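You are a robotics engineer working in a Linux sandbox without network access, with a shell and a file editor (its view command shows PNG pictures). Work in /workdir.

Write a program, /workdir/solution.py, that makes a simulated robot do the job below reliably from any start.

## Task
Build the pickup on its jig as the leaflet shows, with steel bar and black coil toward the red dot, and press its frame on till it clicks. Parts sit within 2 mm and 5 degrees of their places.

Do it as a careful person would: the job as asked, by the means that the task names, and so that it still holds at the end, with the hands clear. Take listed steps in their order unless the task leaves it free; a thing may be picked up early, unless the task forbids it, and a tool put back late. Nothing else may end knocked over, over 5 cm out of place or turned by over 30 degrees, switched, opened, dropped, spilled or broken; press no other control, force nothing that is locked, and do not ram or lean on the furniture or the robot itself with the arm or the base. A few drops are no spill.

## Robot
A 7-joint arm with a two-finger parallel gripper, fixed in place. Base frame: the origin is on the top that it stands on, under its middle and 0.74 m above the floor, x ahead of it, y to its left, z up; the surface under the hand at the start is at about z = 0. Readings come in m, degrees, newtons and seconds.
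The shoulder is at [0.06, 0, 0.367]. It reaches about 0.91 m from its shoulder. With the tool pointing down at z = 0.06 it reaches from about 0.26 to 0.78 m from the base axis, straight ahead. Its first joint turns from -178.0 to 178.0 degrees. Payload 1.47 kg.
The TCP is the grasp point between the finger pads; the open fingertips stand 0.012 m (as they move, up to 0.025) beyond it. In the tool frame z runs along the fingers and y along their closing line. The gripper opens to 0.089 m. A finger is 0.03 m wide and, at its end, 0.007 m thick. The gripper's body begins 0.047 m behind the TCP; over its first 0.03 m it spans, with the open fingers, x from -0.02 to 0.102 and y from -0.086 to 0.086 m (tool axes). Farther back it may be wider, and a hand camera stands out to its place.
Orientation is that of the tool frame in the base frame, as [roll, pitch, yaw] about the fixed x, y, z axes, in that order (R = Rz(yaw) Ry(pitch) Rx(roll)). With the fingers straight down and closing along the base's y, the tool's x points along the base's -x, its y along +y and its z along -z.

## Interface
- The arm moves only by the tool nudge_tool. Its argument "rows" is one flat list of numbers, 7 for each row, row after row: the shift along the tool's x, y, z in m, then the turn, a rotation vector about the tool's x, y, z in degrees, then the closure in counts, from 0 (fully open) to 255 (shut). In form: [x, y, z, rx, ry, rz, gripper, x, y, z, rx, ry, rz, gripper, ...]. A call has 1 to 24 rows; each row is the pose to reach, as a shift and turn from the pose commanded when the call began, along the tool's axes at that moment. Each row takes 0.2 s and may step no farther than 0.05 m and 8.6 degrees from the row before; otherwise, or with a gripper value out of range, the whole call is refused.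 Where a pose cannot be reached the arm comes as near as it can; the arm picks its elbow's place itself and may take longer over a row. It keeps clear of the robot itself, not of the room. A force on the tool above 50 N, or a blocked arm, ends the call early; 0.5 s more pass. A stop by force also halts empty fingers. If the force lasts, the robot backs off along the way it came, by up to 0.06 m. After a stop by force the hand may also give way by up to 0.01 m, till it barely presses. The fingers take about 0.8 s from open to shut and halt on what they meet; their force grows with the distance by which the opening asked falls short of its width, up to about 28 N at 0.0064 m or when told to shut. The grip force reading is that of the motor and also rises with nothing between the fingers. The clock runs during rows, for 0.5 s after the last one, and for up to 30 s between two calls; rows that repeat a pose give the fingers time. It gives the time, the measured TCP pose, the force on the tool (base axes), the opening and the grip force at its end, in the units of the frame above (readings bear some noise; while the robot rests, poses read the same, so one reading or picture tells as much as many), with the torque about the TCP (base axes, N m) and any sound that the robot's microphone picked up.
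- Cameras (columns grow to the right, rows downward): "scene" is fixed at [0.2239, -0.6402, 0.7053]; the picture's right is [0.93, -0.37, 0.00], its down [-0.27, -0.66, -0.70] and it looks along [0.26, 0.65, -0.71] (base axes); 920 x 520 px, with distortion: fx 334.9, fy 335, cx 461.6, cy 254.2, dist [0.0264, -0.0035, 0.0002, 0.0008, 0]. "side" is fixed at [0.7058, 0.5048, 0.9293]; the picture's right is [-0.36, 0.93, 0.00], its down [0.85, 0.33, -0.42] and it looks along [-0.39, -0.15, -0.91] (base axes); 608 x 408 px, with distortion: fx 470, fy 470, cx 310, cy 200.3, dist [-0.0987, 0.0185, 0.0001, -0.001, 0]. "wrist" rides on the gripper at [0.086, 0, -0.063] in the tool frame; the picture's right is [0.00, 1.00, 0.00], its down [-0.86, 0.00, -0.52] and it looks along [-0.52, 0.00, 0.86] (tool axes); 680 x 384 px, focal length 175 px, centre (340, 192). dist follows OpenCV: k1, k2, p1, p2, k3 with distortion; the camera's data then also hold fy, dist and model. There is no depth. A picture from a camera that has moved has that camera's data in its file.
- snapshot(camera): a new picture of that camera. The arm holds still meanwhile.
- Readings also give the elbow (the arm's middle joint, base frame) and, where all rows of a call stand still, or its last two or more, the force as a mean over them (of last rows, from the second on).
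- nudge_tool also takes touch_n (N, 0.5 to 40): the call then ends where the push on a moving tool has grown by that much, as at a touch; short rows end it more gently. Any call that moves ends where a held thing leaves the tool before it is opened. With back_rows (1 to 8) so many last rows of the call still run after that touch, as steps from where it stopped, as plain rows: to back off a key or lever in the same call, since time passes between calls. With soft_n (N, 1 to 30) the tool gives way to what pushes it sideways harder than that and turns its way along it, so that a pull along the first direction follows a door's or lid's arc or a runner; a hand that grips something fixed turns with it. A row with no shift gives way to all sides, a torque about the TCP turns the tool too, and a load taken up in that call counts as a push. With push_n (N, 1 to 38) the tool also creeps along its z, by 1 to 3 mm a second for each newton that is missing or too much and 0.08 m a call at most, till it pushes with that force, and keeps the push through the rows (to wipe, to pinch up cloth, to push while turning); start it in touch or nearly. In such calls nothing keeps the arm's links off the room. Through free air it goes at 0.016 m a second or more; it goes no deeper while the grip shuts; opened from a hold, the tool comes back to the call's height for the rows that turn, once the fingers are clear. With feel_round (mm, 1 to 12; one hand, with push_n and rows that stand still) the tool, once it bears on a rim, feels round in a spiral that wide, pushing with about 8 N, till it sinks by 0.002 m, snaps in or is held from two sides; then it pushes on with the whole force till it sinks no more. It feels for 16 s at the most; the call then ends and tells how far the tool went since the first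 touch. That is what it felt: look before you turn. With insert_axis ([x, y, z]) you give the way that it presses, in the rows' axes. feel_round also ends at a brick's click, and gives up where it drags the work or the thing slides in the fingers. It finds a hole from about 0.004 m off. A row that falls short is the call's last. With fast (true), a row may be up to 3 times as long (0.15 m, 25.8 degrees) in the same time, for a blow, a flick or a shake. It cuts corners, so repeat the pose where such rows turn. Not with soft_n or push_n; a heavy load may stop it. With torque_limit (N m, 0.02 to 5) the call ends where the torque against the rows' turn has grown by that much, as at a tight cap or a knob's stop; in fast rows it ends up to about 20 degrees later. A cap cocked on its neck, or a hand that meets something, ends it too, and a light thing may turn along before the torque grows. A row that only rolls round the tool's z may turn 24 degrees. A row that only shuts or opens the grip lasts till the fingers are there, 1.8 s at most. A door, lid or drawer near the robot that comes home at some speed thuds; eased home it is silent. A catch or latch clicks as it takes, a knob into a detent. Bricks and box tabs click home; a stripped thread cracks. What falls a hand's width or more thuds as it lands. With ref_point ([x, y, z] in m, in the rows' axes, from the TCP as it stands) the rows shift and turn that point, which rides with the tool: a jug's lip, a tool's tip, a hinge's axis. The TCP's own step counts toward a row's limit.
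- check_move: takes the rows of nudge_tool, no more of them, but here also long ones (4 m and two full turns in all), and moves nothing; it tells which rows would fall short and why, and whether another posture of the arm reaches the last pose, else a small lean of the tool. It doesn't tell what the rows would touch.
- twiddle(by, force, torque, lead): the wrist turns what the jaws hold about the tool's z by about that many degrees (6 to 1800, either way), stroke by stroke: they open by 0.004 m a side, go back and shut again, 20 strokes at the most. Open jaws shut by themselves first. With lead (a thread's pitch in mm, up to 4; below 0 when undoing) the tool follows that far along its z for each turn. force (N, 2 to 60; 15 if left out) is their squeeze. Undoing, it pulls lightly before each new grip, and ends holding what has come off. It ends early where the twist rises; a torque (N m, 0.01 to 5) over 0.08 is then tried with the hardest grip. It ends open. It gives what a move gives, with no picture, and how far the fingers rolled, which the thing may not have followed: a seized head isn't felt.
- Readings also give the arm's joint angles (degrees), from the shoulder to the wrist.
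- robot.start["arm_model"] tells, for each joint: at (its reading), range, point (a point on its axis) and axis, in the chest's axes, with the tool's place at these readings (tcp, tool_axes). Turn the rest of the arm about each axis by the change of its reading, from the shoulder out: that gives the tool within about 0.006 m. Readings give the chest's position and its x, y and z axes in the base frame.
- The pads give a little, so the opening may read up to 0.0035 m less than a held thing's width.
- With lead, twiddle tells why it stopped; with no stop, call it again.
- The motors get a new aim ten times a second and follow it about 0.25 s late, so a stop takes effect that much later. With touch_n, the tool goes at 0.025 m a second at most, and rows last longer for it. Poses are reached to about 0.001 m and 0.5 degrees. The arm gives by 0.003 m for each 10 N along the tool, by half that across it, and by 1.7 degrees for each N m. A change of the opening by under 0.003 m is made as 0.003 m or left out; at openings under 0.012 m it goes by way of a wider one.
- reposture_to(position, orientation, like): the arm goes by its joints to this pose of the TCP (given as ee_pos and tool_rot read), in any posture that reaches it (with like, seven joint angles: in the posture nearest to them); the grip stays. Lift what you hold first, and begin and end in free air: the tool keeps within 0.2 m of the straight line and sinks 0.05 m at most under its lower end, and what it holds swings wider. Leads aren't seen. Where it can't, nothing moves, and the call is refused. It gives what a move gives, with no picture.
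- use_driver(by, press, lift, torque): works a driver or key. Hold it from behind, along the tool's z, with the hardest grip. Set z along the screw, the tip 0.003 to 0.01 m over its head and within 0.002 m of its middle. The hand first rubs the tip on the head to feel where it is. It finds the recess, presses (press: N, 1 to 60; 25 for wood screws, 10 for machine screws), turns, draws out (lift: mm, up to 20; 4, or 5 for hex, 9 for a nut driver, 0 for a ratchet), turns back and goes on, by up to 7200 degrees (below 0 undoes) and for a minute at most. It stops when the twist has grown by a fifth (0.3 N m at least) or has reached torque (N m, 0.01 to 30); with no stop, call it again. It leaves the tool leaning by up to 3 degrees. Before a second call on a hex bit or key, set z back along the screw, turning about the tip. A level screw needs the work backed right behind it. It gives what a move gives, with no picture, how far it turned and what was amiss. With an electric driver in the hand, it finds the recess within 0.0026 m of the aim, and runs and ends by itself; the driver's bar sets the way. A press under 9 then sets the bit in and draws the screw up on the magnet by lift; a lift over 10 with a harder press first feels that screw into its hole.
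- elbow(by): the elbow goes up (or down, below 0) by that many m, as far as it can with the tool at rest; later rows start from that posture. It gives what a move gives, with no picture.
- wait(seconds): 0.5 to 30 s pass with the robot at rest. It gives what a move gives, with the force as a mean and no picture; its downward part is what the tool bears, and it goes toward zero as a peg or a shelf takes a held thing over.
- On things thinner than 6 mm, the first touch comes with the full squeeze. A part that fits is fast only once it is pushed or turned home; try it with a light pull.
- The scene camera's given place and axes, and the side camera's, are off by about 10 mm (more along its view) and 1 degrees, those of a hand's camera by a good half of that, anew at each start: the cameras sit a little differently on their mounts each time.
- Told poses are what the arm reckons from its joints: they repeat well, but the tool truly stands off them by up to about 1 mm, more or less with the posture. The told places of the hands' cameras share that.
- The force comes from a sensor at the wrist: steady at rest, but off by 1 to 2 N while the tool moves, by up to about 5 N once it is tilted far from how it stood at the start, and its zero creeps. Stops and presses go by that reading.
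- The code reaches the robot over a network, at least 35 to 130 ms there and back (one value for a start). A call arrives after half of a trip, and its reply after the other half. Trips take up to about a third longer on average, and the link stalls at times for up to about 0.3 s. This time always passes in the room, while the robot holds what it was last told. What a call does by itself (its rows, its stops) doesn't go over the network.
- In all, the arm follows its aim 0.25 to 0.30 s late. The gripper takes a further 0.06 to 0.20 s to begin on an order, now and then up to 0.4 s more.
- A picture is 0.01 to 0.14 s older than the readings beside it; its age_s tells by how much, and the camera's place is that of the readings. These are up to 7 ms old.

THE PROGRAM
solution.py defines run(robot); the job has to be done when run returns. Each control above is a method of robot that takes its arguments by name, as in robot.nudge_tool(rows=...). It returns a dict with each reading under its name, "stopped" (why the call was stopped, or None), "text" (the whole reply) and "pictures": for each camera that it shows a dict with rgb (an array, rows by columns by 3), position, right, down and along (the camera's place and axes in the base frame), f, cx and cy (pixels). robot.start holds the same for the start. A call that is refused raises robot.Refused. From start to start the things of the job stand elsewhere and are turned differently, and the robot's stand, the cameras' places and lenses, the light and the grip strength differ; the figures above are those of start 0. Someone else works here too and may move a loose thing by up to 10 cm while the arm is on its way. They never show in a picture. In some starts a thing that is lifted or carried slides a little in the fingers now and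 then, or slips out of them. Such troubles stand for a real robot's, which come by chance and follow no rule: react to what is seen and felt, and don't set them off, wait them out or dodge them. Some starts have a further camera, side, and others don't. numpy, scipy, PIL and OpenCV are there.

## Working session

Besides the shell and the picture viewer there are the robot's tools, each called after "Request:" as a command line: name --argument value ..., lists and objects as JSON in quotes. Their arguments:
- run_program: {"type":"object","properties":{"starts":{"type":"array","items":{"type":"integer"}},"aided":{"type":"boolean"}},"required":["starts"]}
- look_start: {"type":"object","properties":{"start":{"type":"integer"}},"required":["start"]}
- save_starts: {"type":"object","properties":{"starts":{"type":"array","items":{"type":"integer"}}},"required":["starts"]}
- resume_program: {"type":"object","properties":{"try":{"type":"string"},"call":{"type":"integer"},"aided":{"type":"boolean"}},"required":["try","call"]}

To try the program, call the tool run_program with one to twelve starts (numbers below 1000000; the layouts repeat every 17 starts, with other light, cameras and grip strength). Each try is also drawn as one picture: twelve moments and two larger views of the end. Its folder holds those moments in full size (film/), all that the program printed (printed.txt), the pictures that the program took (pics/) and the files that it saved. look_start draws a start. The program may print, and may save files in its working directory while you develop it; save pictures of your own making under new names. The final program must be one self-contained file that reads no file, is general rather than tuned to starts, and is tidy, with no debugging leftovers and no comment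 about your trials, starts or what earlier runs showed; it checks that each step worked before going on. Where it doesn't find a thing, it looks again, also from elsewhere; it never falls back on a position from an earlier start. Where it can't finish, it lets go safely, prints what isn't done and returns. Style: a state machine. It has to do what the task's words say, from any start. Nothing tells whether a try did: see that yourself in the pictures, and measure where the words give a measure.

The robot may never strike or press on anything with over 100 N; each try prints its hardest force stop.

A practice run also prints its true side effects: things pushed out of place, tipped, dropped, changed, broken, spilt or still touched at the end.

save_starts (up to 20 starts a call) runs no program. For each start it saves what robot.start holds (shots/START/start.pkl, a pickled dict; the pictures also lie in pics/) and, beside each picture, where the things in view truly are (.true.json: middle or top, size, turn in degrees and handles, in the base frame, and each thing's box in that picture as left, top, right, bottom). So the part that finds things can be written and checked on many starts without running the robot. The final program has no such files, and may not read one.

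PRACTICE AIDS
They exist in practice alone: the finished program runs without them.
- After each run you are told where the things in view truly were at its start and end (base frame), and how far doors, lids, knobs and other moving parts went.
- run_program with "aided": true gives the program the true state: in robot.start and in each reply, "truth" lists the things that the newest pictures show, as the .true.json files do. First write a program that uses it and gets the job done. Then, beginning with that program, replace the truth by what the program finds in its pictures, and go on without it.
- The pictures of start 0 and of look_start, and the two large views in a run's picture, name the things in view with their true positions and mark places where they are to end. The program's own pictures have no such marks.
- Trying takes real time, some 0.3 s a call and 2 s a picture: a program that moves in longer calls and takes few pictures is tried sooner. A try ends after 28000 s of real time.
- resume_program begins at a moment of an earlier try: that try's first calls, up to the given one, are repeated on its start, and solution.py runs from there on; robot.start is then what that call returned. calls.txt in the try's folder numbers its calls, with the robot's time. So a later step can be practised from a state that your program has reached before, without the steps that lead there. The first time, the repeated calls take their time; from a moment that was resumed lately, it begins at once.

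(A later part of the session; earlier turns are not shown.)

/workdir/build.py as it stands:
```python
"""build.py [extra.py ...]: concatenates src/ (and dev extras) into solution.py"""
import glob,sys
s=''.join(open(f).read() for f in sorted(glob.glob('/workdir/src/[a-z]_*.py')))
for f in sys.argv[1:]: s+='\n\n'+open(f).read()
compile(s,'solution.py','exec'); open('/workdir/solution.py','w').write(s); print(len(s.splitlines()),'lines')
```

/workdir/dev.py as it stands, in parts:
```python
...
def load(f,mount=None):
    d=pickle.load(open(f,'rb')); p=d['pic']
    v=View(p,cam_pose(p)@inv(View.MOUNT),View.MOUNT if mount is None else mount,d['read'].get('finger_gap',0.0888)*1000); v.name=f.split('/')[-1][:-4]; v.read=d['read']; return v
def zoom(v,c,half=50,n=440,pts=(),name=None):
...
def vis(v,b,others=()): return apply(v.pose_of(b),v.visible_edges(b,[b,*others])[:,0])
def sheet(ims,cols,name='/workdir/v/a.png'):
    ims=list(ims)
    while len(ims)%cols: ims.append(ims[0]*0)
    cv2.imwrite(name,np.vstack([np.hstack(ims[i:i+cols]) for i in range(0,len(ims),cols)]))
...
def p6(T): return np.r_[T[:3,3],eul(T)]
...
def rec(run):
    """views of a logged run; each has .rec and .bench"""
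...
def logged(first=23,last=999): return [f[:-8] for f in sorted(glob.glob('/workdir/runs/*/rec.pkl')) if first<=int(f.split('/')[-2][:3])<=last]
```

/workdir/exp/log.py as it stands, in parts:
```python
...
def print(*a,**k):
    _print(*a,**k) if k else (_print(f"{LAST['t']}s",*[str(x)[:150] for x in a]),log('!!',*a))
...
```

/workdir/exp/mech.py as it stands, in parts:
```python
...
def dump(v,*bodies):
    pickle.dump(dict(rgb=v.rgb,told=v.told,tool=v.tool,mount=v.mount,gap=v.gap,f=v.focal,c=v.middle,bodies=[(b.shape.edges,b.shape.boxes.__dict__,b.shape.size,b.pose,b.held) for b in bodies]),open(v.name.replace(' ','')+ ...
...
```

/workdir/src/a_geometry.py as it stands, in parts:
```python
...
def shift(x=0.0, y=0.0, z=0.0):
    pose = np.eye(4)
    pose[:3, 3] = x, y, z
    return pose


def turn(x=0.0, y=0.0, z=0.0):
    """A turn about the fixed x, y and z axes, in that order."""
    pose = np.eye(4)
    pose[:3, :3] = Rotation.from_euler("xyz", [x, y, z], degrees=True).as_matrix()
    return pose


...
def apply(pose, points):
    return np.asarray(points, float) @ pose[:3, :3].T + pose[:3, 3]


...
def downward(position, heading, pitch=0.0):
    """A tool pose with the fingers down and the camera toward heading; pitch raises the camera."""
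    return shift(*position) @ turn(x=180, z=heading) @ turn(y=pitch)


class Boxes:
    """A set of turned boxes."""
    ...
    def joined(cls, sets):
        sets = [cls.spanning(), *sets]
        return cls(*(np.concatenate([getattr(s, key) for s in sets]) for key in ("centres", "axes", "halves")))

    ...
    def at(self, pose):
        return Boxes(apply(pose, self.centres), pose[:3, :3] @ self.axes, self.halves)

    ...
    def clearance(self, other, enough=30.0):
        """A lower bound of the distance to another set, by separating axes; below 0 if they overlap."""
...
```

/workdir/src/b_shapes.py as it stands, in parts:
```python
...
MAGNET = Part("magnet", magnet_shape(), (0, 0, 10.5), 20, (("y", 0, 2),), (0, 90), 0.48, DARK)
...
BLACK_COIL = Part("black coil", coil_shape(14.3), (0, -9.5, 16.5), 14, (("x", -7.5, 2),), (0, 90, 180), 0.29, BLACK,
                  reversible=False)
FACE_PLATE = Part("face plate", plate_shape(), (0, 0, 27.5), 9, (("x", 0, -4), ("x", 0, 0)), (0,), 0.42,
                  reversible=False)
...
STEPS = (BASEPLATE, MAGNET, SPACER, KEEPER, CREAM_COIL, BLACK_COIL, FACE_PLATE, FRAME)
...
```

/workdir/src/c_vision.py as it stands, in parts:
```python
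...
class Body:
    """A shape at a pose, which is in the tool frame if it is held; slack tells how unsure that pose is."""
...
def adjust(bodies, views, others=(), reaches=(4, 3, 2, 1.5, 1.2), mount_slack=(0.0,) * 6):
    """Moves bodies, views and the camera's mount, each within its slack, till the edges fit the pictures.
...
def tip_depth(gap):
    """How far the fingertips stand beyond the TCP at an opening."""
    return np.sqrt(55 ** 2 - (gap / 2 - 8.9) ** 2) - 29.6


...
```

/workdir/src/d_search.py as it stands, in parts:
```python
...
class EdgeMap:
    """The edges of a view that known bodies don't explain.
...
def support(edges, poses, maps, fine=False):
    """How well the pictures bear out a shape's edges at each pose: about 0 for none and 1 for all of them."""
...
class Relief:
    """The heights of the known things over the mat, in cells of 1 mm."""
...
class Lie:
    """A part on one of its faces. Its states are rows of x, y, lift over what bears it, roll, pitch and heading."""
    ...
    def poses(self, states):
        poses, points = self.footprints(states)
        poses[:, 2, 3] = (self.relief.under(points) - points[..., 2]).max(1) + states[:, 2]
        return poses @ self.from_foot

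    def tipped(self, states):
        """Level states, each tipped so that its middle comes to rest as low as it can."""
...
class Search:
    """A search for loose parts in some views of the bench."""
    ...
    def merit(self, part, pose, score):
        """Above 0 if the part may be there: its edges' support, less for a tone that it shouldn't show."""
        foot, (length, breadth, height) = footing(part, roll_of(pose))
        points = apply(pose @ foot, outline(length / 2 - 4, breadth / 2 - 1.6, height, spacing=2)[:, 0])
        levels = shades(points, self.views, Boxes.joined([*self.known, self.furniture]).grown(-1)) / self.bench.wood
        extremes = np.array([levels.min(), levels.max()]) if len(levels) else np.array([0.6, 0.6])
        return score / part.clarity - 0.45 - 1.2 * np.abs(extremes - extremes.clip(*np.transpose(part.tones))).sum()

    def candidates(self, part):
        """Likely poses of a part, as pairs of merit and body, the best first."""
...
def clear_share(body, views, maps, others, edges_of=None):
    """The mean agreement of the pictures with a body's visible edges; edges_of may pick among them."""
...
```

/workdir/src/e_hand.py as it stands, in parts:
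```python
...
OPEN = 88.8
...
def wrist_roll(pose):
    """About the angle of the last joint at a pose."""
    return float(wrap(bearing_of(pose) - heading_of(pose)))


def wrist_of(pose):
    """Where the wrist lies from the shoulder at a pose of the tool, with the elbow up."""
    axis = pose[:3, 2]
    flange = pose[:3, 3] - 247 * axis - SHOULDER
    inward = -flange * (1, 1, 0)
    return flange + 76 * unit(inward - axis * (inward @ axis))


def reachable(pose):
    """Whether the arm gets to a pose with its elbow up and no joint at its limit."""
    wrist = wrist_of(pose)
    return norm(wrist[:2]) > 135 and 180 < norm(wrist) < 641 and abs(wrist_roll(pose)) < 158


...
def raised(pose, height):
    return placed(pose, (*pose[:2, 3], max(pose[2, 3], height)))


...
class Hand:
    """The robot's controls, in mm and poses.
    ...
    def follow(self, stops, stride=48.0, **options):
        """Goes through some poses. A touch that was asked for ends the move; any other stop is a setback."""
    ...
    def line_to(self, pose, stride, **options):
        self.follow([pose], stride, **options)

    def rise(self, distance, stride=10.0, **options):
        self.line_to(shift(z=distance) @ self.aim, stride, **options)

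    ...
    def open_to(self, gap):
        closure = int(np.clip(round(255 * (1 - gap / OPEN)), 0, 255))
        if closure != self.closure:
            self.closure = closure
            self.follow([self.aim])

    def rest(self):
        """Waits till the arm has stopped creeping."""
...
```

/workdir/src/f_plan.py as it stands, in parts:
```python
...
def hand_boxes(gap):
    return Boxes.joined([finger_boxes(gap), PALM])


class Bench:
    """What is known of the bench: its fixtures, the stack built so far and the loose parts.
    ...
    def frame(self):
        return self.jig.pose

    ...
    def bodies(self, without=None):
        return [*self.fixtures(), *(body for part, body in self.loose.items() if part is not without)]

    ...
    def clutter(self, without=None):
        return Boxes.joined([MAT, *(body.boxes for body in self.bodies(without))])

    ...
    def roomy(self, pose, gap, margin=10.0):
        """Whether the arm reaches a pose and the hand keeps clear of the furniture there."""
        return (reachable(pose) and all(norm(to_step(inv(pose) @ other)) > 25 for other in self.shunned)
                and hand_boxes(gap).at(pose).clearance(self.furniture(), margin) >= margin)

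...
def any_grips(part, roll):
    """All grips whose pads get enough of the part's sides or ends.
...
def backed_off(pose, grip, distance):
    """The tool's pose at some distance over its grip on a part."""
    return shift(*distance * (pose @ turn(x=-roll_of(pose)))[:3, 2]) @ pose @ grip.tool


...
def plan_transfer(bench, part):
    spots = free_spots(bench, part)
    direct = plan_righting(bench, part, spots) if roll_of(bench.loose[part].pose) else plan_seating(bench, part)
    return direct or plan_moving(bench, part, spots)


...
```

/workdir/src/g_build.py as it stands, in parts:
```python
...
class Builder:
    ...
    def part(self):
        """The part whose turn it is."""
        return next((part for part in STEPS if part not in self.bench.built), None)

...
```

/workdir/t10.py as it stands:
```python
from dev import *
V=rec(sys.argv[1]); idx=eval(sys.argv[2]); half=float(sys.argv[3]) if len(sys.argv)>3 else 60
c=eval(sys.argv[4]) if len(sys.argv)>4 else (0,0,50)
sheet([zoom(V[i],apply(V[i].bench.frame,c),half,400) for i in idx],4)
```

```bash
cd /workdir && cut -c1-200 runs/036_start2/log.txt | grep -A60 "take frame" | head -90
```

```text
[1253.5s c910 v137] take frame q [ 30   6   4 164  -4  11  97]
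   share [87]
   gap 42.0 [0.2 1.  0.4]
[1284.3s c932 v138] relay frame q [  14   21   10  144    9   36 -106]
   stop stopped in row 4: the held thing left the tool; the commande [343.9 127.9 105. ] [0.2 1.2 0.3]
!! Setback in 'relay': stopped in row 4: the held thing left the tool; the commanded pose is now the measured one
[1285.7s c933 v138] recover frame q [ 13  11   8 145   8  43 -95]
[1289.5s c936 v138] survey frame q [ 12   7   8 145   8  47 -95]
   unwind [ 53 -44 -62 167 -52  51 -51] 
   unwound [ 38 -21   0 122   0  79 -51] 1.0
   presence baseplate 0.81
   presence face plate 1.39
   presence frame -0.49
   found frame:[-108, 53, 4, 9, 0, 96]
[1355.1s c984 v150] inspect frame q [  8  29 -10 106   6  46 -96]
   examine 0.53 [-108.8   53.6    4.1    9.4   -0.9   95.3]
   plan (array([  25., -135.,   -0.,    0.,    0.,   -0.]), 73, 4.5, array([  0.,  -0.,  29., 180.,   0., -90.]), 'tilt', 9)
[1374.0s c996 v153] take frame q [ 42   9  -8 159   6  12  88]
   share [88]
   gap 72.8 [0.4 0.9 0.4]
[1398.5s c1014 v154] relay frame q [ 32  19  -4 150  16  21   7]
   stop stopped in row 13: the force on the tool changed by as much  [474.1 -37.8  28.5] [0.2 1.2 0.6]
[1411.9s c1021 v154] inspect frame q [ 19  26 -20 138  27  20  65]
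   examine 0.69 [  23.9 -134.8   -0.2   -0.1    0.    -0.2]
   plan (True, 42, 4.0, array([  0. ,   0. ,  36.1, 180. ,   0. ,   0. ]), 'tilt', 0)
[1427.4s c1033 v157] take frame q [-13  20   3 140  -4  20 -86]
   share [96]
   gap 42.0 [0.5 0.8 0.2]
[1452.9s c1052 v158] approach frame q [  4  25  -8 139  11  17 -14]
   presence baseplate 1.05
   presence face plate 0.87
[1457.6s c1056 v159] insert frame q [ 22   7  -6 154   2  19  14]
   DROP frame [-26.1  -0.6  69.1  -0.1   0.    0.1]
!! Setback in 'insert': DROP frame
[1463.5s c1061 v159] recover frame q [ 20  16  -6 143   4  21  12]
[1467.3s c1064 v159] survey frame q [ 21  10  -7 143   2  27  13]
   unwind [ 60 -56 -70 166 -62  61 -44] 
   unwound [ 38 -21   1 123   0  78 -51] 0.0
   presence baseplate 0.63
   presence face plate 0.52
   presence frame -0.05
   found frame:[-7, -2, 54, 6, 1, 178]
[1533.3s c1115 v171] inspect frame q [  7  29 -10 106   7  46 -96]
   examine 0.45 [-7.  -0.5 53.5 -4.  -0.4 -1.9]
   plan (True, 42, 4.0, array([  0. ,   0. ,  36.1, 180. ,   0. ,   0. ]), 'tilt', 4)
[1549.4s c1126 v174] take frame q [ 49  12 -29 146  13  24  68]
   share [88]
   gap 42.0 [0.3 0.9 0. ]
[1576.1s c1147 v175] approach frame q [ 42  14 -25 144   5  24  15]
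   presence baseplate 0.32
!! Setback in 'approach': the baseplate isn't to be seen in its seat
[1579.4s c1151 v176] recover baseplate q [ 40   8 -22 153  10  20   9]
   stop stopped in row 12: the force on the tool changed by as much  [475.8 -37.4  35.9] [0.3 1.1 0.2]
[1592.7s c1159 v176] survey baseplate q [ 21  13 -25 140  11  28 -14]
   unwind [ 64 -65 -73 165 -67  70 -41] 
   unwound [ 38 -21   0 123   0  79 -52] 1.0
   presence baseplate 0.59
   presence face plate -0.21
   presence black coil 1.48
   presence cream coil 1.56
   presence face plate -0.21
   found face plate:None frame:[27, -135, 0, 0, 0, 180]
   unwind [ 57 -44 -64 166 -53  51   0] 
   unwound [ 50 -21   1 123   0  78  11] 1.0
   found face plate:None frame:[27, -135, 0, 1, 1, -180]
!! Setback in 'survey': the face plate isn't to be seen
[1709.3s c1243 v196] recover face plate q [  4  46 -14  78  12  58 -52]
[1715.6s c1244 v196] survey face plate q [  4  46 -14  78  12  58 -52]
   unwind [ 63 -61 -71 166 -65  66 -42] 
   unwound [ 38 -21   0 122   0  79 -52] 0.0
   presence baseplate 0.55
   presence face plate -0.2
   presence black coil 1.29
   presence cream coil 1.55
   presence face plate -0.2
   found face plate:None frame:[27, -135, 0, 1, 0, -179]
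   unwind [ 57 -43 -64 166 -53  51   0] 
   unwound [ 50 -21   1 123   0  79  11] 1.0
   found face plate:None frame:[27, -135, 0, 0, 0, -179]
!! Setback in 'survey': the face plate isn't to be seen
[1829.7s c1326 v216] recover face plate q [  4  45 -14  78  11  58 -52]
[1835.8s c1327 v216] survey face plate q [  4  45 -14  78  11  58 -52]
   unwind [ 63 -62 -72 166 -65  67 -42] 
   unwound [ 38 -21   1 122   0  79 -51] 1.0
   presence baseplate 0.63
   presence face plate -0.2
   presence black coil 1.41
   presence cream coil 1.55
   presence face plate -0.2
   found face plate:None frame:[27, -134, 0, 0, 0, -180]
```

```bash
cd /workdir && export OMP_NUM_THREADS=1 && cat > t11.py <<'E'
from dev import *
V=rec('036_start2')
ims=[zoom(V[i],apply(V[i].bench.frame,(0,0,55)),65,400) for i in (171,172,173,174)]
ims+=[cv2.resize(V[175].rgb[:,148:532,::-1],(400,400))]
ims+=[zoom(V[i],apply(V[i].bench.frame,(27,-135,10)),65,400) for i in (176,180,184)]
sheet(ims,4)
E
python3 t11.py
```

```text
(no output)
```

View /workdir/v/a.png

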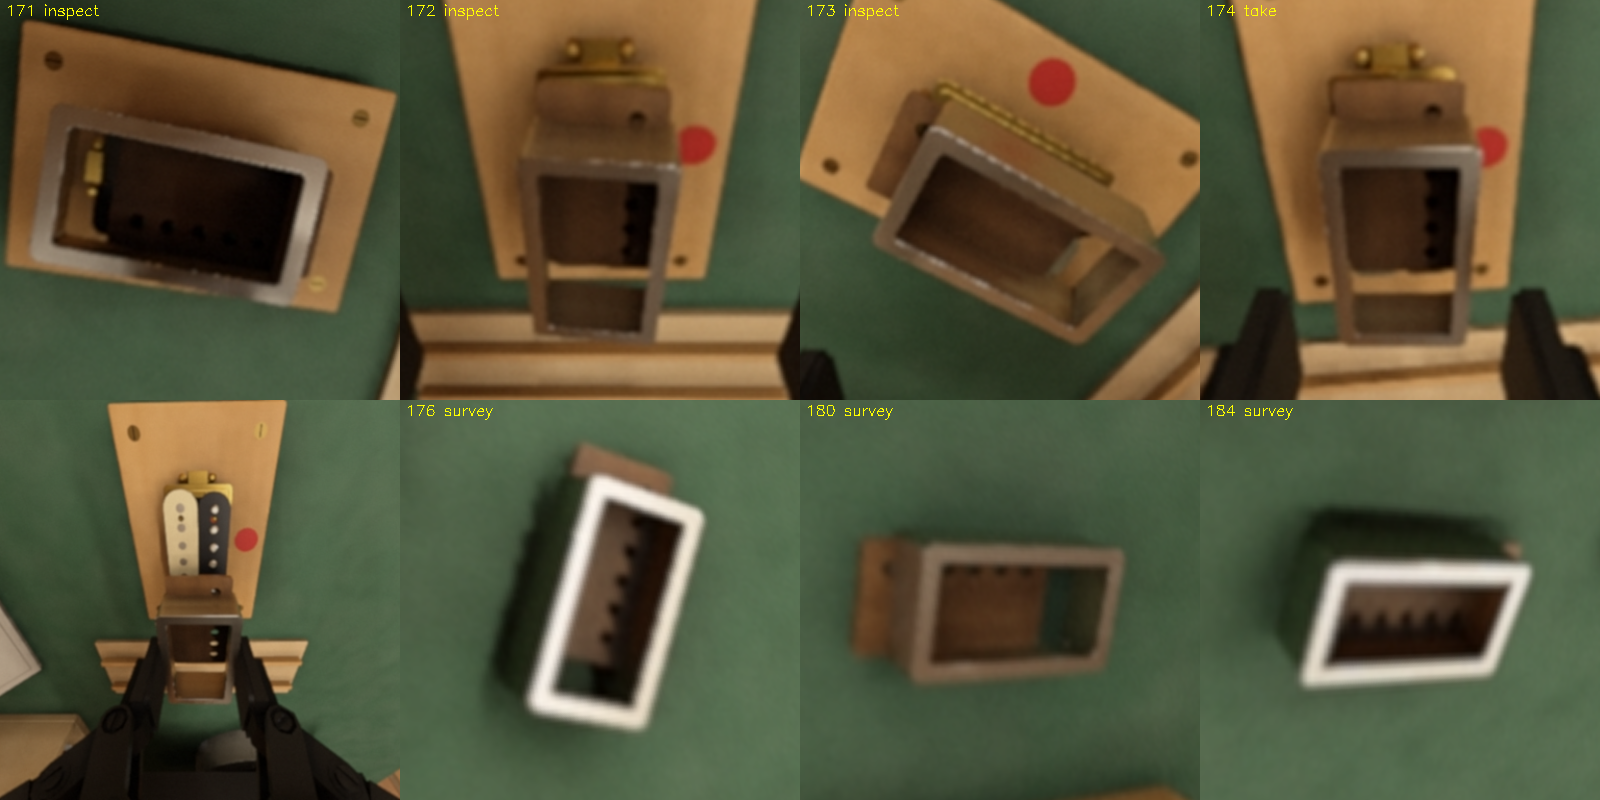

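```bash
cd /workdir && cat > exp/diag9.py <<'E'
import pickle
np.set_printoptions(precision=1,suppress=True,linewidth=170)
def run(robot):
    h=Hand(robot); h.closure=86; out=[]
    def snap(name):
        r=robot.snapshot(camera='wrist'); p=r['pictures']['wrist']; out.append((name,p['rgb']))
        t=[t for t in r.get('truth',[]) if 'face' in t['name']]
        print(name,h.pose[:3,3],h.force,round(h.gap,1),[{k:v for k,v in x.items() if k not in('box','name','size')} for x in t])
    snap('start')
    h.rise(-10,stride=1.5,touch_n=8,soft_n=1.5); h.rest(); snap('inserted')
    h.open_to(h.gap+6); snap('opened')
    h.rise(35); snap('risen')
    h.open_to(OPEN); snap('wide')
    pickle.dump(out,open('d.pkl','wb'))
E
python3 build.py exp/diag9.py; ls runs | tail -3
```

```text
1815 lines
036_start7
036_start8
036_start9
```

Request:
resume_program --try "036_start9" --call 569 --aided true

```text
start 9: the program ran to its end; ended at 743 s after 11 calls; force stops 0; side effects: none; picture: runs/037_start9/film.png
truly, at the start (base frame, m): brass baseplate middle [0.262, 0.071, 0.017], turned 167.0 degrees; bar magnet middle [0.362, -0.041, 0.003], turned 159.0 degrees; steel keeper bar middle [0.261, 0.189, 0.003], turned -120.0 degrees; maple spacer middle [0.429, 0.249, 0.003], turned -110.0 degrees; black coil middle [0.344, 0.262, 0.007], turned 61.0 degrees; cream coil middle [0.346, 0.062, 0.006], turned 106.0 degrees; walnut face plate middle [0.52, 0.057, 0.018], turned 0.0 degrees; nickel pickup frame middle [0.46, -0.008, 0.012], turned -24.0 degrees; leaflet middle [0.367, 0.437, 0.133], turned 6.0 degrees; copper wire spool middle [-0.08, 0.434, 0.22], turned 0.0 degrees
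truly, at the end (base frame, m): brass baseplate middle [0.35, 0.147, 0.039], turned -180.0 degrees; bar magnet middle [0.35, 0.147, 0.039], turned -180.0 degrees; steel keeper bar middle [0.351, 0.138, 0.039], turned -180.0 degrees; maple spacer middle [0.351, 0.157, 0.038], turned 0.0 degrees; black coil middle [0.351, 0.137, 0.049], turned 0.0 degrees; cream coil middle [0.351, 0.157, 0.047], turned 0.0 degrees; walnut face plate middle [0.351, 0.147, 0.054], turned 0.0 degrees; nickel pickup frame middle [0.46, -0.008, 0.012], turned -24.0 degrees; leaflet middle [0.367, 0.437, 0.133], turned 6.0 degrees
start [351.3 147.   74.9] [0.4 0.4 0.1] 67.5 [{'centre': [0.351, 0.147, 0.061], 'yaw': 0.0, 'tilt': 0, 'foot_top_z': [0.06, 0.063]}]
inserted [351.6 147.4  67.4] [-0.4 -0.2  5.2] 67.5 [{'centre': [0.352, 0.147, 0.054], 'yaw': 0.0, 'tilt': 0, 'foot_top_z': [0.052, 0.056]}]
opened [351.5 147.5  67.5] [-0.1  0.1  0.3] 73.1 [{'centre': [0.351, 0.147, 0.054], 'yaw': 0.0, 'tilt': 1, 'foot_top_z': [0.052, 0.056]}]
risen [351.  147.2  99.5] [0.5 0.2 0.2] 73.1 [{'centre': [0.351, 0.147, 0.054], 'yaw': 0.0, 'tilt': 1, 'foot_top_z': [0.052, 0.056]}]
wide [351.  147.1  99.7] [0.4 0.2 0.1] 88.8 [{'centre': [0.351, 0.147, 0.054], 'yaw': 0.0, 'tilt': 1, 'foot_top_z': [0.052, 0.056]}]
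```

```bash
cd /workdir && export OMP_NUM_THREADS=1
cut -c1-190 runs/036_start1/log.txt | grep -A42 "DROP black" | head -60; cut -c1-190 runs/036_start6/log.txt | grep -A16 "left the tool" | head -24
```

```text
   DROP black coil [ 0.7 18.5 63.5 -0.2  0.2  0.5]
!! Setback in 'insert': DROP black coil
[761.0s c567 v85] recover black coil q [ 27   8 -10 162   8   9  99]
[765.2s c570 v85] survey black coil q [ 28  -6 -14 164  -4  22 108]
   unwind [ 71  -7 -63 160 -15  24 -96] 
   unwound [ 14 -21   0 123   0  78 -25] 0.0
   presence baseplate 0.79
   presence cream coil 0.68
   presence steel bar 0.87
   presence black coil -0.22
   found black coil:[1, 5, 52, -1, 0, 179] face plate:[170, -89, 16, 0, 0, 0] frame:[-158, 79, 17, 1, 0, -56]
[825.5s c618 v97] inspect black coil q [ 17  13 -19 130   7  38 -97]
   presence black coil -0.36
   examine 0.11 [ 0.2  5.1 51.2 -0.5  0.1 -0.1]
!! Setback in 'inspect': the black coil isn't where it was
[844.0s c629 v100] recover black coil q [ 34   1  -9 163   0  17  84]
[847.4s c631 v100] survey black coil q [ 33  -5  -9 163  -2  22  86]
   unwind [ 75  -8 -66 160 -17  24 -94] 
   unwound [ 14 -21   0 123   0  78 -24] 1.0
   presence baseplate 0.81
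   presence cream coil 0.73
   presence steel bar 0.84
   presence black coil -0.26
   found black coil:[1, 5, 51, 0, 0, 0] face plate:[170, -90, 16, 0, 0, 1] frame:[-159, 78, 16, 0, 0, -56]
[911.1s c682 v112] inspect black coil q [ 18  13 -20 130   8  38 -97]
   presence black coil -0.39
   examine 0.13 [ 0.1  5.1 51.4 -0.3  0.4 -0.1]
!! Setback in 'inspect': the black coil isn't where it was
[929.3s c693 v115] recover black coil q [ 34   1 -10 163   1  16  83]
[932.8s c695 v115] survey black coil q [ 33  -6 -10 163  -2  22  85]
   unwind [ 74  -8 -66 160 -19  24 -93] 
   unwound [ 14 -21   0 122   0  79 -25] 1.0
   presence baseplate 0.73
   presence cream coil 0.69
   presence steel bar 0.83
   presence black coil -0.25
   found black coil:[1, 5, 51, -1, 1, -1] face plate:[170, -90, 16, -2, 0, 0] frame:[-159, 79, 16, 0, 0, -55]
[993.0s c744 v127] inspect black coil q [ 15  13 -17 130   6  38 -96]
   presence black coil -0.46
   examine 0.16 [ 0.2  5.1 51.2 -0.5  0.3 -0. ]
!! Setback in 'inspect': the black coil isn't where it was
[1010.9s c755 v130] recover black coil q [ 32   0  -7 163   1  17  84]
[1014.6s c757 v130] survey black coil q [ 31  -5  -7 163  -1  23  85]
   unwind [ 73  -8 -65 160 -17  24 -94] 
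   stop stopped in row 1: the held thing left the tool; the commande [345.  197.4  94.7] [-0.3 -0.2  0.2]
!! Setback in 'insert': stopped in row 1: the held thing left the tool; the commanded pose is now the measured one
[293.9s c225 v33] recover magnet q [ 45  10  -9 154   5  17  31]
[299.2s c229 v33] survey magnet q [ 45   2 -10 154   1  25  34]
   unwind [ 88 -61 -71 166 -64  66 -16] 
   unwound [ 60 -21  -2 123  -1  78 -31] 0.0
   presence baseplate 0.94
   presence magnet 0.06
   found magnet:[-90, -6, 0, -3, 0, -77] spacer:[63, 80, 0, -8, 0, 61] steel bar:[145, 39, 16, 0, 0, 74] cream coil:[-18, 92, 0, 1, 1, 72] black coil:[258, 34, 0, 0, 0, 161] face plate:[170,
[361.4s c282 v45] inspect magnet q [ 25  22 -16 117   9  42 -87]
   examine 0.56 [-89.9  -5.7  -0.2  -1.5   0.  -77.6]
   plan None
!! Setback in 'inspect': there is no way to take the magnet
[387.9s c295 v48] recover magnet q [ 54  10 -16 159  11  12  48]
[392.1s c297 v48] survey magnet q [ 56  -3 -20 160  -3  23  58]
   unwind [ 96  24 -57 141  40  31  76] 
   unwound [  9 -21   1 123   0  79  99] 0.0
   presence baseplate 0.91
```

```bash
cd /workdir && export OMP_NUM_THREADS=1 && cat ev6.py | head -50; cat > t12.py <<'E'
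from dev import *
import collections,time
V=rec('036_start6'); b=V[47].bench
b.loose[MAGNET]=Body(MAGNET.shape,b.frame@shift(-89.9,-5.7,0)@turn(z=-77.6))
print(p6(b.frame),{p.name:p6(inv(b.frame)@x.pose).round() for p,x in b.loose.items()})
pose=b.loose[MAGNET].pose; c=collections.Counter(); around=b.clutter(without=MAGNET); R=[]
t=time.time()
for g in any_grips(MAGNET,0):
    tool=pose@g.tool
    cl=min(hand_boxes(g.opening).at(backed_off(pose,g,d)).clearance(around,3) for d in (0,8,20,36))
    k=(reachable(tool),cl>0.9,all(b.roomy(backed_off(pose,g,d),g.opening,6) for d in (0,8,20,36)))
    c[k]+=1; R.append((cl,k,g))
print(c,time.time()-t)
for cl,k,g in sorted(R,key=lambda r:-r[0])[:25]: print(round(cl,1),k,round(g.width,1),g.play,p6(g.tool),wrist_of(pose@g.tool),round(wrist_roll(pose@g.tool)))
E
python3 t12.py
```

```text
from ev1 import *
import warnings; warnings.simplefilter("ignore")
GT=pickle.load(open('gt.pkl','rb'))
def job(i):
    b,V,T=setup(DS[i],(0,)); b.loose={PN[n]:Body(PN[n].shape,GT[i][n][0]) for n in PN}; out=[]; t0=time.time()
    for p in STEPS:
        s=''
        for k in range(4):
            tr=plan_transfer(b,p)
            if tr is None: s+='BLOCKED'+str(p6(inv(b.frame)@b.loose[p].pose).round().astype(int).tolist()); break
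            if tr.spot is None: s+='s'; break
            r=roll_of(b.loose[p].pose); P=tr.spot; nr=roll_of(P); q=p6(tr.grip.tool@turn(x=180))
            s+=('m' if r==nr else 'r')+f'({"x" if tr.grip.width>55 else "y"}{tr.grip.play:.0f},{tilt_of(tr.grip.tool@turn(x=180)) if r==0 else 0:.0f})'
            b.loose[p].pose=shift(*P[:2,3])@turn(z=heading_of(P))@inv(footing(p,nr)[0])
        out.append(p.name[:3]+':'+s); del b.loose[p]; b.built.append(p)
    return f'{i} {time.time()-t0:.0f}s '+' '.join(o for o in out if not o.endswith(':s'))
if __name__=='__main__':
    with Pool(2) as P: print('\n'.join(P.map(job,range(17))))
[399.74 197.19   0.     0.     0.     0.08] {'face plate': array([170., -90.,  16.,  -1.,   2.,  -1.]), 'frame': array([  62., -153.,   -0.,   -0.,    0.,   95.]), 'magnet': array([-90.,  -6.,  -0.,   0.,   0., -78.]), 'spacer': array([63., 80.,  0., -8.,  0., 61.]), 'steel bar': array([145.,  39.,  16.,   0.,   0.,  74.]), 'cream coil': array([-18.,  92.,  -0.,   1.,   1.,  72.]), 'black coil': array([258.,  34.,  -0.,   0.,   0., 161.])}
Counter({(True, np.False_, True): 2498, (np.False_, np.False_, False): 428, (True, np.False_, False): 154}) 6.122588396072388
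0.4 (True, np.False_, True) 10 2.2 [-26.57   0.    31.18 180.   -24.     0.  ] [174.94 259.4  -90.4 ] 119
0.4 (True, np.False_, True) 10 2.2 [-26.57  -0.    31.18 180.    24.   180.  ] [174.94 259.4  -90.4 ] -61
0.2 (True, np.False_, True) 10 2.2 [-28.08   0.    29.13 180.   -12.     0.  ] [182.13 212.92 -86.97] 119
0.2 (True, np.False_, True) 10 2.2 [-28.08  -0.    29.13 180.    12.   180.  ] [182.13 212.92 -86.97] -61
0.1 (True, np.False_, True) 10 2.2 [-26.57   0.    30.48 180.   -24.     0.  ] [174.94 259.4  -91.1 ] 119
0.1 (True, np.False_, True) 10 2.2 [-26.57  -0.    30.48 180.    24.   180.  ] [174.94 259.4  -91.1 ] -61
-0.3 (True, np.False_, True) 10 2.2 [-30.     0.    27.26 180.     0.     0.  ] [187.06 169.6  -92.74] 120
-0.3 (True, np.False_, True) 10 2.2 [-30.    -0.    27.26 180.     0.   180.  ] [187.06 169.6  -92.74] -60
-0.8 (True, np.False_, True) 10 2.2 [-30.    -0.    26.56 180.     0.   180.  ] [187.06 169.6  -93.44] -60
-0.8 (True, np.False_, True) 10 2.2 [-30.     0.    26.56 180.     0.     0.  ] [187.06 169.6  -93.44] 120
-0.9 (True, np.False_, True) 10 2.2 [-25.21   0.    30.55 180.   -36.     0.  ] [ 165.41  306.13 -107.5 ] 119
-1.1 (True, np.False_, True) 10 2.2 [-19.07   0.    31.18 180.   -24.     0.  ] [175.72 252.68 -90.75] 118
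-1.1 (True, np.False_, True) 10 2.2 [-19.07  -0.    31.18 180.    24.   180.  ] [175.72 252.68 -90.75] -62
-1.1 (True, np.False_, True) 58 2.2 [  0.    -6.93  26.24 180.   -12.   -90.  ] [232.36 157.84 -84.54] -154
-1.2 (True, np.False_, True) 10 2.2 [-20.58   0.    29.83 180.   -12.     0.  ] [182.8  206.44 -86.49] 118
-1.2 (True, np.False_, True) 10 2.2 [-20.58  -0.    29.83 180.    12.   180.  ] [182.8  206.44 -86.49] -62
-1.2 (True, np.False_, True) 10 2.2 [-24.42   0.    29.83 180.    12.     0.  ] [ 191.4   124.85 -100.96] 119
-1.2 (True, np.False_, True) 10 2.2 [-24.42  -0.    29.83 180.   -12.   180.  ] [ 191.4   124.85 -100.96] -61
-1.3 (True, np.False_, True) 58 2.2 [  0.    -6.93  25.54 180.   -12.   -90.  ] [232.36 157.84 -85.24] -154
-1.3 (True, np.False_, True) 10 2.2 [-20.58   0.    29.13 180.   -12.     0.  ] [182.8  206.44 -87.19] 118
-1.3 (True, np.False_, True) 10 2.2 [-20.58  -0.    29.13 180.    12.   180.  ] [182.8  206.44 -87.19] -62
-1.4 (True, np.False_, True) 10 2.2 [-19.07   0.    30.48 180.   -24.     0.  ] [175.72 252.68 -91.45] 118
-1.4 (True, np.False_, True) 10 2.2 [-19.07  -0.    30.48 180.    24.   180.  ] [175.72 252.68 -91.45] -62
-1.4 (True, np.False_, True) 10 2.2 [-24.42   0.    29.13 180.    12.     0.  ] [ 191.4   124.85 -101.66] 119
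-1.4 (True, np.False_, True) 10 2.2 [-24.42  -0.    29.13 180.   -12.   180.  ] [ 191.4   124.85 -101.66] -61
```

```bash
cd /workdir && export OMP_NUM_THREADS=1 && cat > ev7.py <<'E'
"""planner coverage on random fallen poses"""
from dev import *
from multiprocessing import Pool
import warnings,time,collections; warnings.simplefilter("ignore")
if not os.path.exists('benches.pkl'):
    out={}
    for d in logged(26,36):
        k=int(d.split('start')[1])%17
        if k in out: continue
        for r in pickle.load(open(d+'/rec.pkl','rb')):
            if r['state']=='inspect' and r['bench'] and len(r['bench']['loose'])==8: out[k]=r['bench']; break
    pickle.dump(out,open('benches.pkl','wb'))
BN=pickle.load(open('benches.pkl','rb'))
def case(seed):
    r=np.random.default_rng(seed); q=BN[list(BN)[r.integers(len(BN))]]; k=r.integers(8); p=STEPS[k]
    b=Bench(q['frame'],q['leaflet']); b.built=list(STEPS[:k]); b.loose={STEPS[i]:Body(STEPS[i].shape,P) for i,P in q['loose'].items() if i>k}
    lie=Lie(p,p.lies[r.integers(len(p.lies))] if r.random()<.5 else 0,Relief(Boxes.joined(x.boxes for x in b.bodies())))
    while True:
        c=apply(b.frame,(*(r.normal(size=2)*(70,55)),0))
        st=lie.tipped(np.array([[c[0],c[1],0,0,0,r.uniform(-180,180)]]))
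        for _ in range(6):
            tr=st+np.r_[np.zeros((1,6)),r.normal(size=(60,6))*(0,0,0,3,2,0)]; P=lie.poses(tr)
            z=[apply(x,(0,0,p.shape.size[2]/2))[2] for x in P]; st=tr[[np.argmin(z)]]
        if np.abs(st[0,3:5]).max()<36: break
    b.loose[p]=Body(p.shape,lie.poses(st)[0]); return b,p
def job(seed):
    b,p=case(seed); t0=time.time(); tr=plan_transfer(b,p)
    return seed,p.name,tr is not None,p6(inv(b.frame)@b.loose[p].pose).round().astype(int).tolist(),round(time.time()-t0,1)
if __name__=='__main__':
    print(len(BN))
    with Pool(2) as P: R=P.map(job,eval(sys.argv[1]),1)
    for r in sorted(R,key=lambda r:r[1]):
        if not r[2]: print(r)
    print(np.mean([r[2] for r in R]),max(r[4] for r in R)); pickle.dump(R,open('ev7.pkl','wb'))
E
time python3 ev7.py "range(300)"
```

```text
17
(13, 'face plate', False, [67, 4, 23, -10, -23, -152], 0.1)
(108, 'face plate', False, [141, -65, 14, 25, 0, -94], 0.2)
(122, 'face plate', False, [2, 57, 16, 12, 22, 116], 0.1)
(125, 'face plate', False, [-82, -39, 14, 20, 14, -113], 0.1)
(144, 'face plate', False, [-75, -28, 18, -20, -22, 47], 0.1)
(159, 'face plate', False, [119, 15, 5, 12, -3, -78], 0.1)
(194, 'face plate', False, [-11, 46, 21, -15, -3, -13], 0.1)
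(217, 'face plate', False, [-94, 7, 14, 13, -8, -57], 0.1)
(91, 'spacer', False, [-92, -28, 1, -16, 0, 120], 0.8)
(202, 'spacer', False, [-28, -63, 1, 22, 0, -22], 0.8)
(18, 'steel bar', False, [47, -61, 0, 0, 0, 169], 0.8)
0.9633333333333334 1.7
real	0m40.216s
user	1m10.330s
sys	0m0.656s
```

```bash
cd /workdir && cat > exp/drag.py <<'E'
np.set_printoptions(precision=1,suppress=True,linewidth=170)
def run(robot):
    h=Hand(robot)
    def truth(name):
        for cam in ('scene','wrist'):
            for t in robot.snapshot(camera=cam).get('truth',[]):
                if name in t['name']: return np.array(t['centre'])*1000,t['yaw'],t['foot_top_z'][1]*1000,t['tilt']
    for name,(dx,dy),push,opts in (('magnet',(25,0),4,{}),('face',(0,25),4,{}),('keeper',(-15,15),4,dict(touch_n=10)),('spacer',(0,25),3,dict(soft_n=8)),('magnet',(-25,0),7,{})):
        c,yaw,top,_=truth(name)
        h.open_to(0)
        P=downward((c[0],c[1],top+tip_depth(0)+6),0)
        h.follow([raised(h.aim,120),raised(P,120)]); h.line_to(P,20); h.rest()
        h.rise(-9,stride=1.5,touch_n=2); h.rest(); z=h.pose[2,3]
        try: h.line_to(shift(dx,dy)@h.aim,stride=2.5,push_n=push,**opts)
        except Exception as e: print('EXC',str(e)[:150])
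        f=h.force; h.rest(); dz=h.pose[:3,3]-(c[0],c[1],z)
        h.rise(60); c2,yaw2,_,tilt=truth(name)
        print(name,push,opts,'tool',dz,'F',f,'part moved',c2-c,yaw2-yaw,tilt)
E
python3 build.py exp/drag.py
```

```text
1819 lines
```

Request:
run_program --starts '[9]' --aided true

```text
start 9: the program crashed; ended at 7 s after 4 calls; force stops 0; side effects: none; picture: runs/038_start9/film.png
truly, at the start (base frame, m): brass baseplate middle [0.262, 0.071, 0.017], turned 167.0 degrees; bar magnet middle [0.362, -0.041, 0.003], turned 159.0 degrees; steel keeper bar middle [0.261, 0.189, 0.003], turned -120.0 degrees; maple spacer middle [0.429, 0.249, 0.003], turned -110.0 degrees; black coil middle [0.344, 0.262, 0.007], turned 61.0 degrees; cream coil middle [0.346, 0.062, 0.006], turned 106.0 degrees; walnut face plate middle [0.52, 0.057, 0.018], turned 0.0 degrees; nickel pickup frame middle [0.46, -0.008, 0.012], turned -24.0 degrees; leaflet middle [0.367, 0.437, 0.133], turned 6.0 degrees; copper wire spool middle [-0.08, 0.434, 0.22], turned 0.0 degrees
truly, at the end (base frame, m): brass baseplate middle [0.262, 0.071, 0.017], turned 167.0 degrees; bar magnet middle [0.362, -0.041, 0.003], turned 159.0 degrees; steel keeper bar middle [0.261, 0.189, 0.003], turned -120.0 degrees; maple spacer middle [0.429, 0.249, 0.003], turned -110.0 degrees; black coil middle [0.344, 0.262, 0.007], turned 61.0 degrees; cream coil middle [0.346, 0.062, 0.006], turned 106.0 degrees; walnut face plate middle [0.52, 0.057, 0.018], turned 0.0 degrees; nickel pickup frame middle [0.46, -0.008, 0.012], turned -24.0 degrees; leaflet middle [0.367, 0.437, 0.133], turned 6.0 degrees
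Traceback (most recent call last):
  File "solution.py", line 1813, in run
    h.follow([raised(h.aim,120),raised(P,120)]); h.line_to(P,20); h.rest()
    ~~~~~~~~^^^^^^^^^^^^^^^^^^^^^^^^^^^^^^^^^^^
  File "solution.py", line 1048, in follow
    raise Cramp(stops[-1])
<run_path>.Cramp: the arm is cramped
```

```bash
cd /workdir && sed -i 's/    h=Hand(robot)$/    h=Hand(robot); h.unwind(LOOK_OUTS[0])/; s/h.follow(\[raised(h.aim,120),raised(P,120)\])/h.follow([raised(h.aim,120),*glide(raised(h.aim,120),raised(P,120),40)])/' exp/drag.py && python3 build.py exp/drag.py
```

```text
1819 lines
```

Request:
run_program --starts '[9]' --aided true

```text
start 9: the program crashed; ended at 42 s after 30 calls; force stops 1, the hardest at 65 N; side effects: none; picture: runs/039_start9/film.png
truly, at the start (base frame, m): brass baseplate middle [0.262, 0.071, 0.017], turned 167.0 degrees; bar magnet middle [0.362, -0.041, 0.003], turned 159.0 degrees; steel keeper bar middle [0.261, 0.189, 0.003], turned -120.0 degrees; maple spacer middle [0.429, 0.249, 0.003], turned -110.0 degrees; black coil middle [0.344, 0.262, 0.007], turned 61.0 degrees; cream coil middle [0.346, 0.062, 0.006], turned 106.0 degrees; walnut face plate middle [0.52, 0.057, 0.018], turned 0.0 degrees; nickel pickup frame middle [0.46, -0.008, 0.012], turned -24.0 degrees; leaflet middle [0.367, 0.437, 0.133], turned 6.0 degrees; copper wire spool middle [-0.08, 0.434, 0.22], turned 0.0 degrees
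truly, at the end (base frame, m): brass baseplate middle [0.262, 0.071, 0.017], turned 167.0 degrees; bar magnet middle [0.386, -0.041, 0.003], turned 159.0 degrees; steel keeper bar middle [0.261, 0.189, 0.003], turned -120.0 degrees; maple spacer middle [0.429, 0.249, 0.003], turned -110.0 degrees; black coil middle [0.344, 0.262, 0.007], turned 61.0 degrees; cream coil middle [0.346, 0.062, 0.006], turned 106.0 degrees; walnut face plate middle [0.521, 0.072, 0.018], turned 0.0 degrees; nickel pickup frame middle [0.46, -0.008, 0.012], turned -24.0 degrees; leaflet middle [0.367, 0.437, 0.133], turned 6.0 degrees; copper wire spool middle [-0.05, 0.422, 0.052], turned 0.0 degrees
magnet 4 {} tool [24.7 -0.3 -0.3] F [-1.1  0.2  3.5] part moved [24.  0.  0.] 0.0 0
face 4 {} tool [ 0.  25.2  0. ] F [ 0.  -1.3  3.7] part moved [ 1. 15.  0.] 0.0 0
Traceback (most recent call last):
  File "solution.py", line 1813, in run
    h.follow([raised(h.aim,120),*glide(raised(h.aim,120),raised(P,120),40)]); h.line_to(P,20); h.rest()
                                                                              ~~~~~~~~~^^^^^^
  File "solution.py", line 1055, in line_to
    self.follow([pose], stride, **options)
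    ~~~~~~~~~~~^^^^^^^^^^^^^^^^^^^^^^^^^^^
  File "solution.py", line 1050, in follow
    raise Setback(stopped)
<run_path>.Setback: stopped in row 5: the force on the tool passed its limit at 65 N (the readings are from after the stop); the commanded pose is now the measured one
```

```bash
cd /workdir
cat runs/0{26,34,35,36}_*/log.txt | awk '/^\[.*inspect/{p=$5 " " $6; sub(/ q/,"",p)} /examine/{print p"|"$2}' | python3 -c "
import sys,collections,numpy as np
D=collections.defaultdict(list)
for l in sys.stdin: a,b=l.split('|'); D[a].append(float(b))
for k,v in D.items(): print(k,len(v),np.percentile(v,[10,50]).round(2),sorted(v)[:18])"
grep -B3 "isn't where it was" runs/0{34_start63,34_start69,36_start3,36_start8,36_start11}/log.txt | cut -c6-250
```

```text
baseplate 72 [0.59 0.79] [0.08, 0.15, 0.2, 0.56, 0.58, 0.58, 0.59, 0.59, 0.6, 0.6, 0.61, 0.63, 0.63, 0.65, 0.65, 0.67, 0.67, 0.67]
magnet 92 [0.46 0.56] [0.36, 0.38, 0.39, 0.41, 0.42, 0.44, 0.44, 0.44, 0.45, 0.46, 0.46, 0.46, 0.47, 0.48, 0.48, 0.49, 0.49, 0.5]
spacer 79 [0.59 0.77] [-0.55, -0.16, -0.06, 0.5, 0.52, 0.56, 0.57, 0.57, 0.59, 0.62, 0.63, 0.63, 0.65, 0.66, 0.66, 0.68, 0.68, 0.69]
steel bar 71 [0.39 0.7 ] [0.26, 0.26, 0.26, 0.27, 0.31, 0.36, 0.37, 0.39, 0.44, 0.44, 0.45, 0.46, 0.54, 0.54, 0.55, 0.56, 0.56, 0.56]
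cream coil 81 [0.65 0.76] [-0.46, 0.55, 0.59, 0.61, 0.63, 0.64, 0.64, 0.64, 0.65, 0.65, 0.66, 0.66, 0.66, 0.67, 0.67, 0.68, 0.68, 0.68]
black coil 90 [0.14 0.73] [-0.05, 0.01, 0.01, 0.06, 0.11, 0.12, 0.13, 0.14, 0.14, 0.14, 0.15, 0.16, 0.17, 0.57, 0.58, 0.6, 0.62, 0.63]
face plate 48 [0.5  0.55] [-0.33, 0.43, 0.46, 0.48, 0.49, 0.5, 0.5, 0.5, 0.5, 0.51, 0.52, 0.52, 0.53, 0.53, 0.53, 0.53, 0.53, 0.53]
frame 57 [0.54 0.72] [0.39, 0.39, 0.41, 0.43, 0.45, 0.53, 0.55, 0.56, 0.57, 0.58, 0.59, 0.6, 0.61, 0.61, 0.63, 0.64, 0.65, 0.65]
034_start63/log.txt-   seated? cream coil True [ 0.1 -0.  -0.1 -0.2 -0.1  0.3]
034_start63/log.txt-[571.9s c446 v61] inspect black coil q [  7   9  11 154  -6  17 104]
034_start63/log.txt-   examine 0.14 [279.2 -54.1   0.7  12.    0.6 -24.4]
034_start63/log.txt:!! Setback in 'inspect': the black coil isn't where it was

034_start69/log.txt-   unwind [ 31  33 -46 134  49  32 -55] 
034_start69/log.txt-   unwound [-22 -21   1 123   0  78  58] 0.0
034_start69/log.txt-   examine -0.16 [ 106.3 -244.7    5.8  113.4    2.1 -177.8]
034_start69/log.txt:!! Setback in 'inspect': the spacer isn't where it was

034_start69/log.txt-   unwind [ 42  34 -54 138  56  33  43] 
034_start69/log.txt-   unwound [-24 -22   6 123   2  78 141] 0.0
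034_start69/log.txt-   examine -0.55 [  96.5 -208.4    9.4  131.6   -3.4  176.8]
034_start69/log.txt:!! Setback in 'inspect': the spacer isn't where it was

034_start69/log.txt-   unwind [ 37  32 -48 137  51  30 -33] 
034_start69/log.txt-   unwound [-18 -21   0 123   0  78  82] 0.0
034_start69/log.txt-   examine -0.06 [  91.8 -237.1    5.3  107.4    0.7   -1.1]
034_start69/log.txt:!! Setback in 'inspect': the spacer isn't where it was

036_start3/log.txt-   unwind [ 46  33 -47 134  49  32 -40] 
036_start3/log.txt-   unwound [ -2 -21   0 123   0  79  58] 1.0
036_start3/log.txt-   examine -0.46 [  27.4 -134.7    0.2    0.3   -0.1   28.8]
036_start3/log.txt:!! Setback in 'inspect': the cream coil isn't where it was

036_start8/log.txt-   unwind [  57   21  -53  129   25   41 -104] 
036_start8/log.txt-   unwound [ -8 -21  -1 123   0  78 -88] 0.0
036_start8/log.txt-   examine -0.05 [ 206.5 -163.6   -0.1   -0.7    0.   100. ]
036_start8/log.txt:!! Setback in 'inspect': the black coil isn't where it was

036_start11/log.txt-[1343.4s c953 v193] inspect baseplate q [ -5  47  -8  75   7  59 -54]
036_start11/log.txt-   presence baseplate 0.49
036_start11/log.txt-   examine 0.08 [ 0.5  0.6 22.8  1.  -2.8 -0.9]
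036_start11/log.txt:!! Setback in 'inspect': the baseplate isn't where it was

036_start11/log.txt-[2007.4s c1390 v296] inspect baseplate q [ -5  46  -8  76   6  58 -54]
036_start11/log.txt-   presence baseplate 0.44
036_start11/log.txt-   examine 0.15 [-0.4  1.5 31.4 17.1 -0.9  0.1]
036_start11/log.txt:!! Setback in 'inspect': the baseplate isn't where it was
```

```bash
cd /workdir && export OMP_NUM_THREADS=1 && cat > t13.py <<'E'
from dev import *
import copy
def show(run,idx,part,p):
    V=rec(run); W=[V[i] for i in idx]; b=W[0].bench; b.loose.pop(part,None)
    body=Body(part.shape,b.frame@shift(*p[:3])@turn(*p[3:]),(2,2,2,6,4,4))
    adjust([body],W,b.bodies(),reaches=(3,2,1.5,1.2))
    s=Search(b,W,lambda q:norm(q[:,:2]-body.pose[:2,3],axis=1)<60)
    sc=support(part.shape.edges,body.pose[None],s.maps,fine=True)[0]
    free=[EdgeMap(v) for v in W]
    print(run,p6(inv(b.frame)@body.pose),'score/clar',sc/part.clarity,'merit',s.merit(part,body.pose,sc),'unmasked',support(part.shape.edges,body.pose[None],free,fine=True)[0]/part.clarity,
      'clear',clear_share(body,W,free,b.bodies())/part.clarity,'clear masked',clear_share(body,W,s.maps,b.bodies())/part.clarity)
    print('  cands',[(round(m,2),p6(inv(b.frame)@x.pose).round().astype(int).tolist()) for m,x in s.candidates(part)[:4]])
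    return [zoom(v,body.centre,55,400,[vis(v,body,[])[::2]]) for v in W]+[zoom(W[0],body.centre,55,400)]
ims=show('036_start1',(97,98,99),BLACK_COIL,(0.2,5.1,51.2,0,0,0))
ims+=show('036_start9',(80,81,82),FACE_PLATE,(1,14,53,0,0,-2))
sheet(ims,4)
E
python3 t13.py
```

```text
036_start1 [ 0.16  6.3  51.84  3.93  0.28  1.57] score/clar 0.1152397 merit -0.8041146695613861 unmasked 0.11272886 clear 0.18873715 clear masked 0.19745387
  cands [(np.float64(0.46), [21, 90, 0, 8, 2, -97])]
036_start9 [ 0.8  14.75 52.55 -1.26 -0.07 -2.28] score/clar 0.81381005 merit 0.36381006240844727 unmasked 0.97051436 clear 1.2784563 clear masked 1.3857651
  cands []
```

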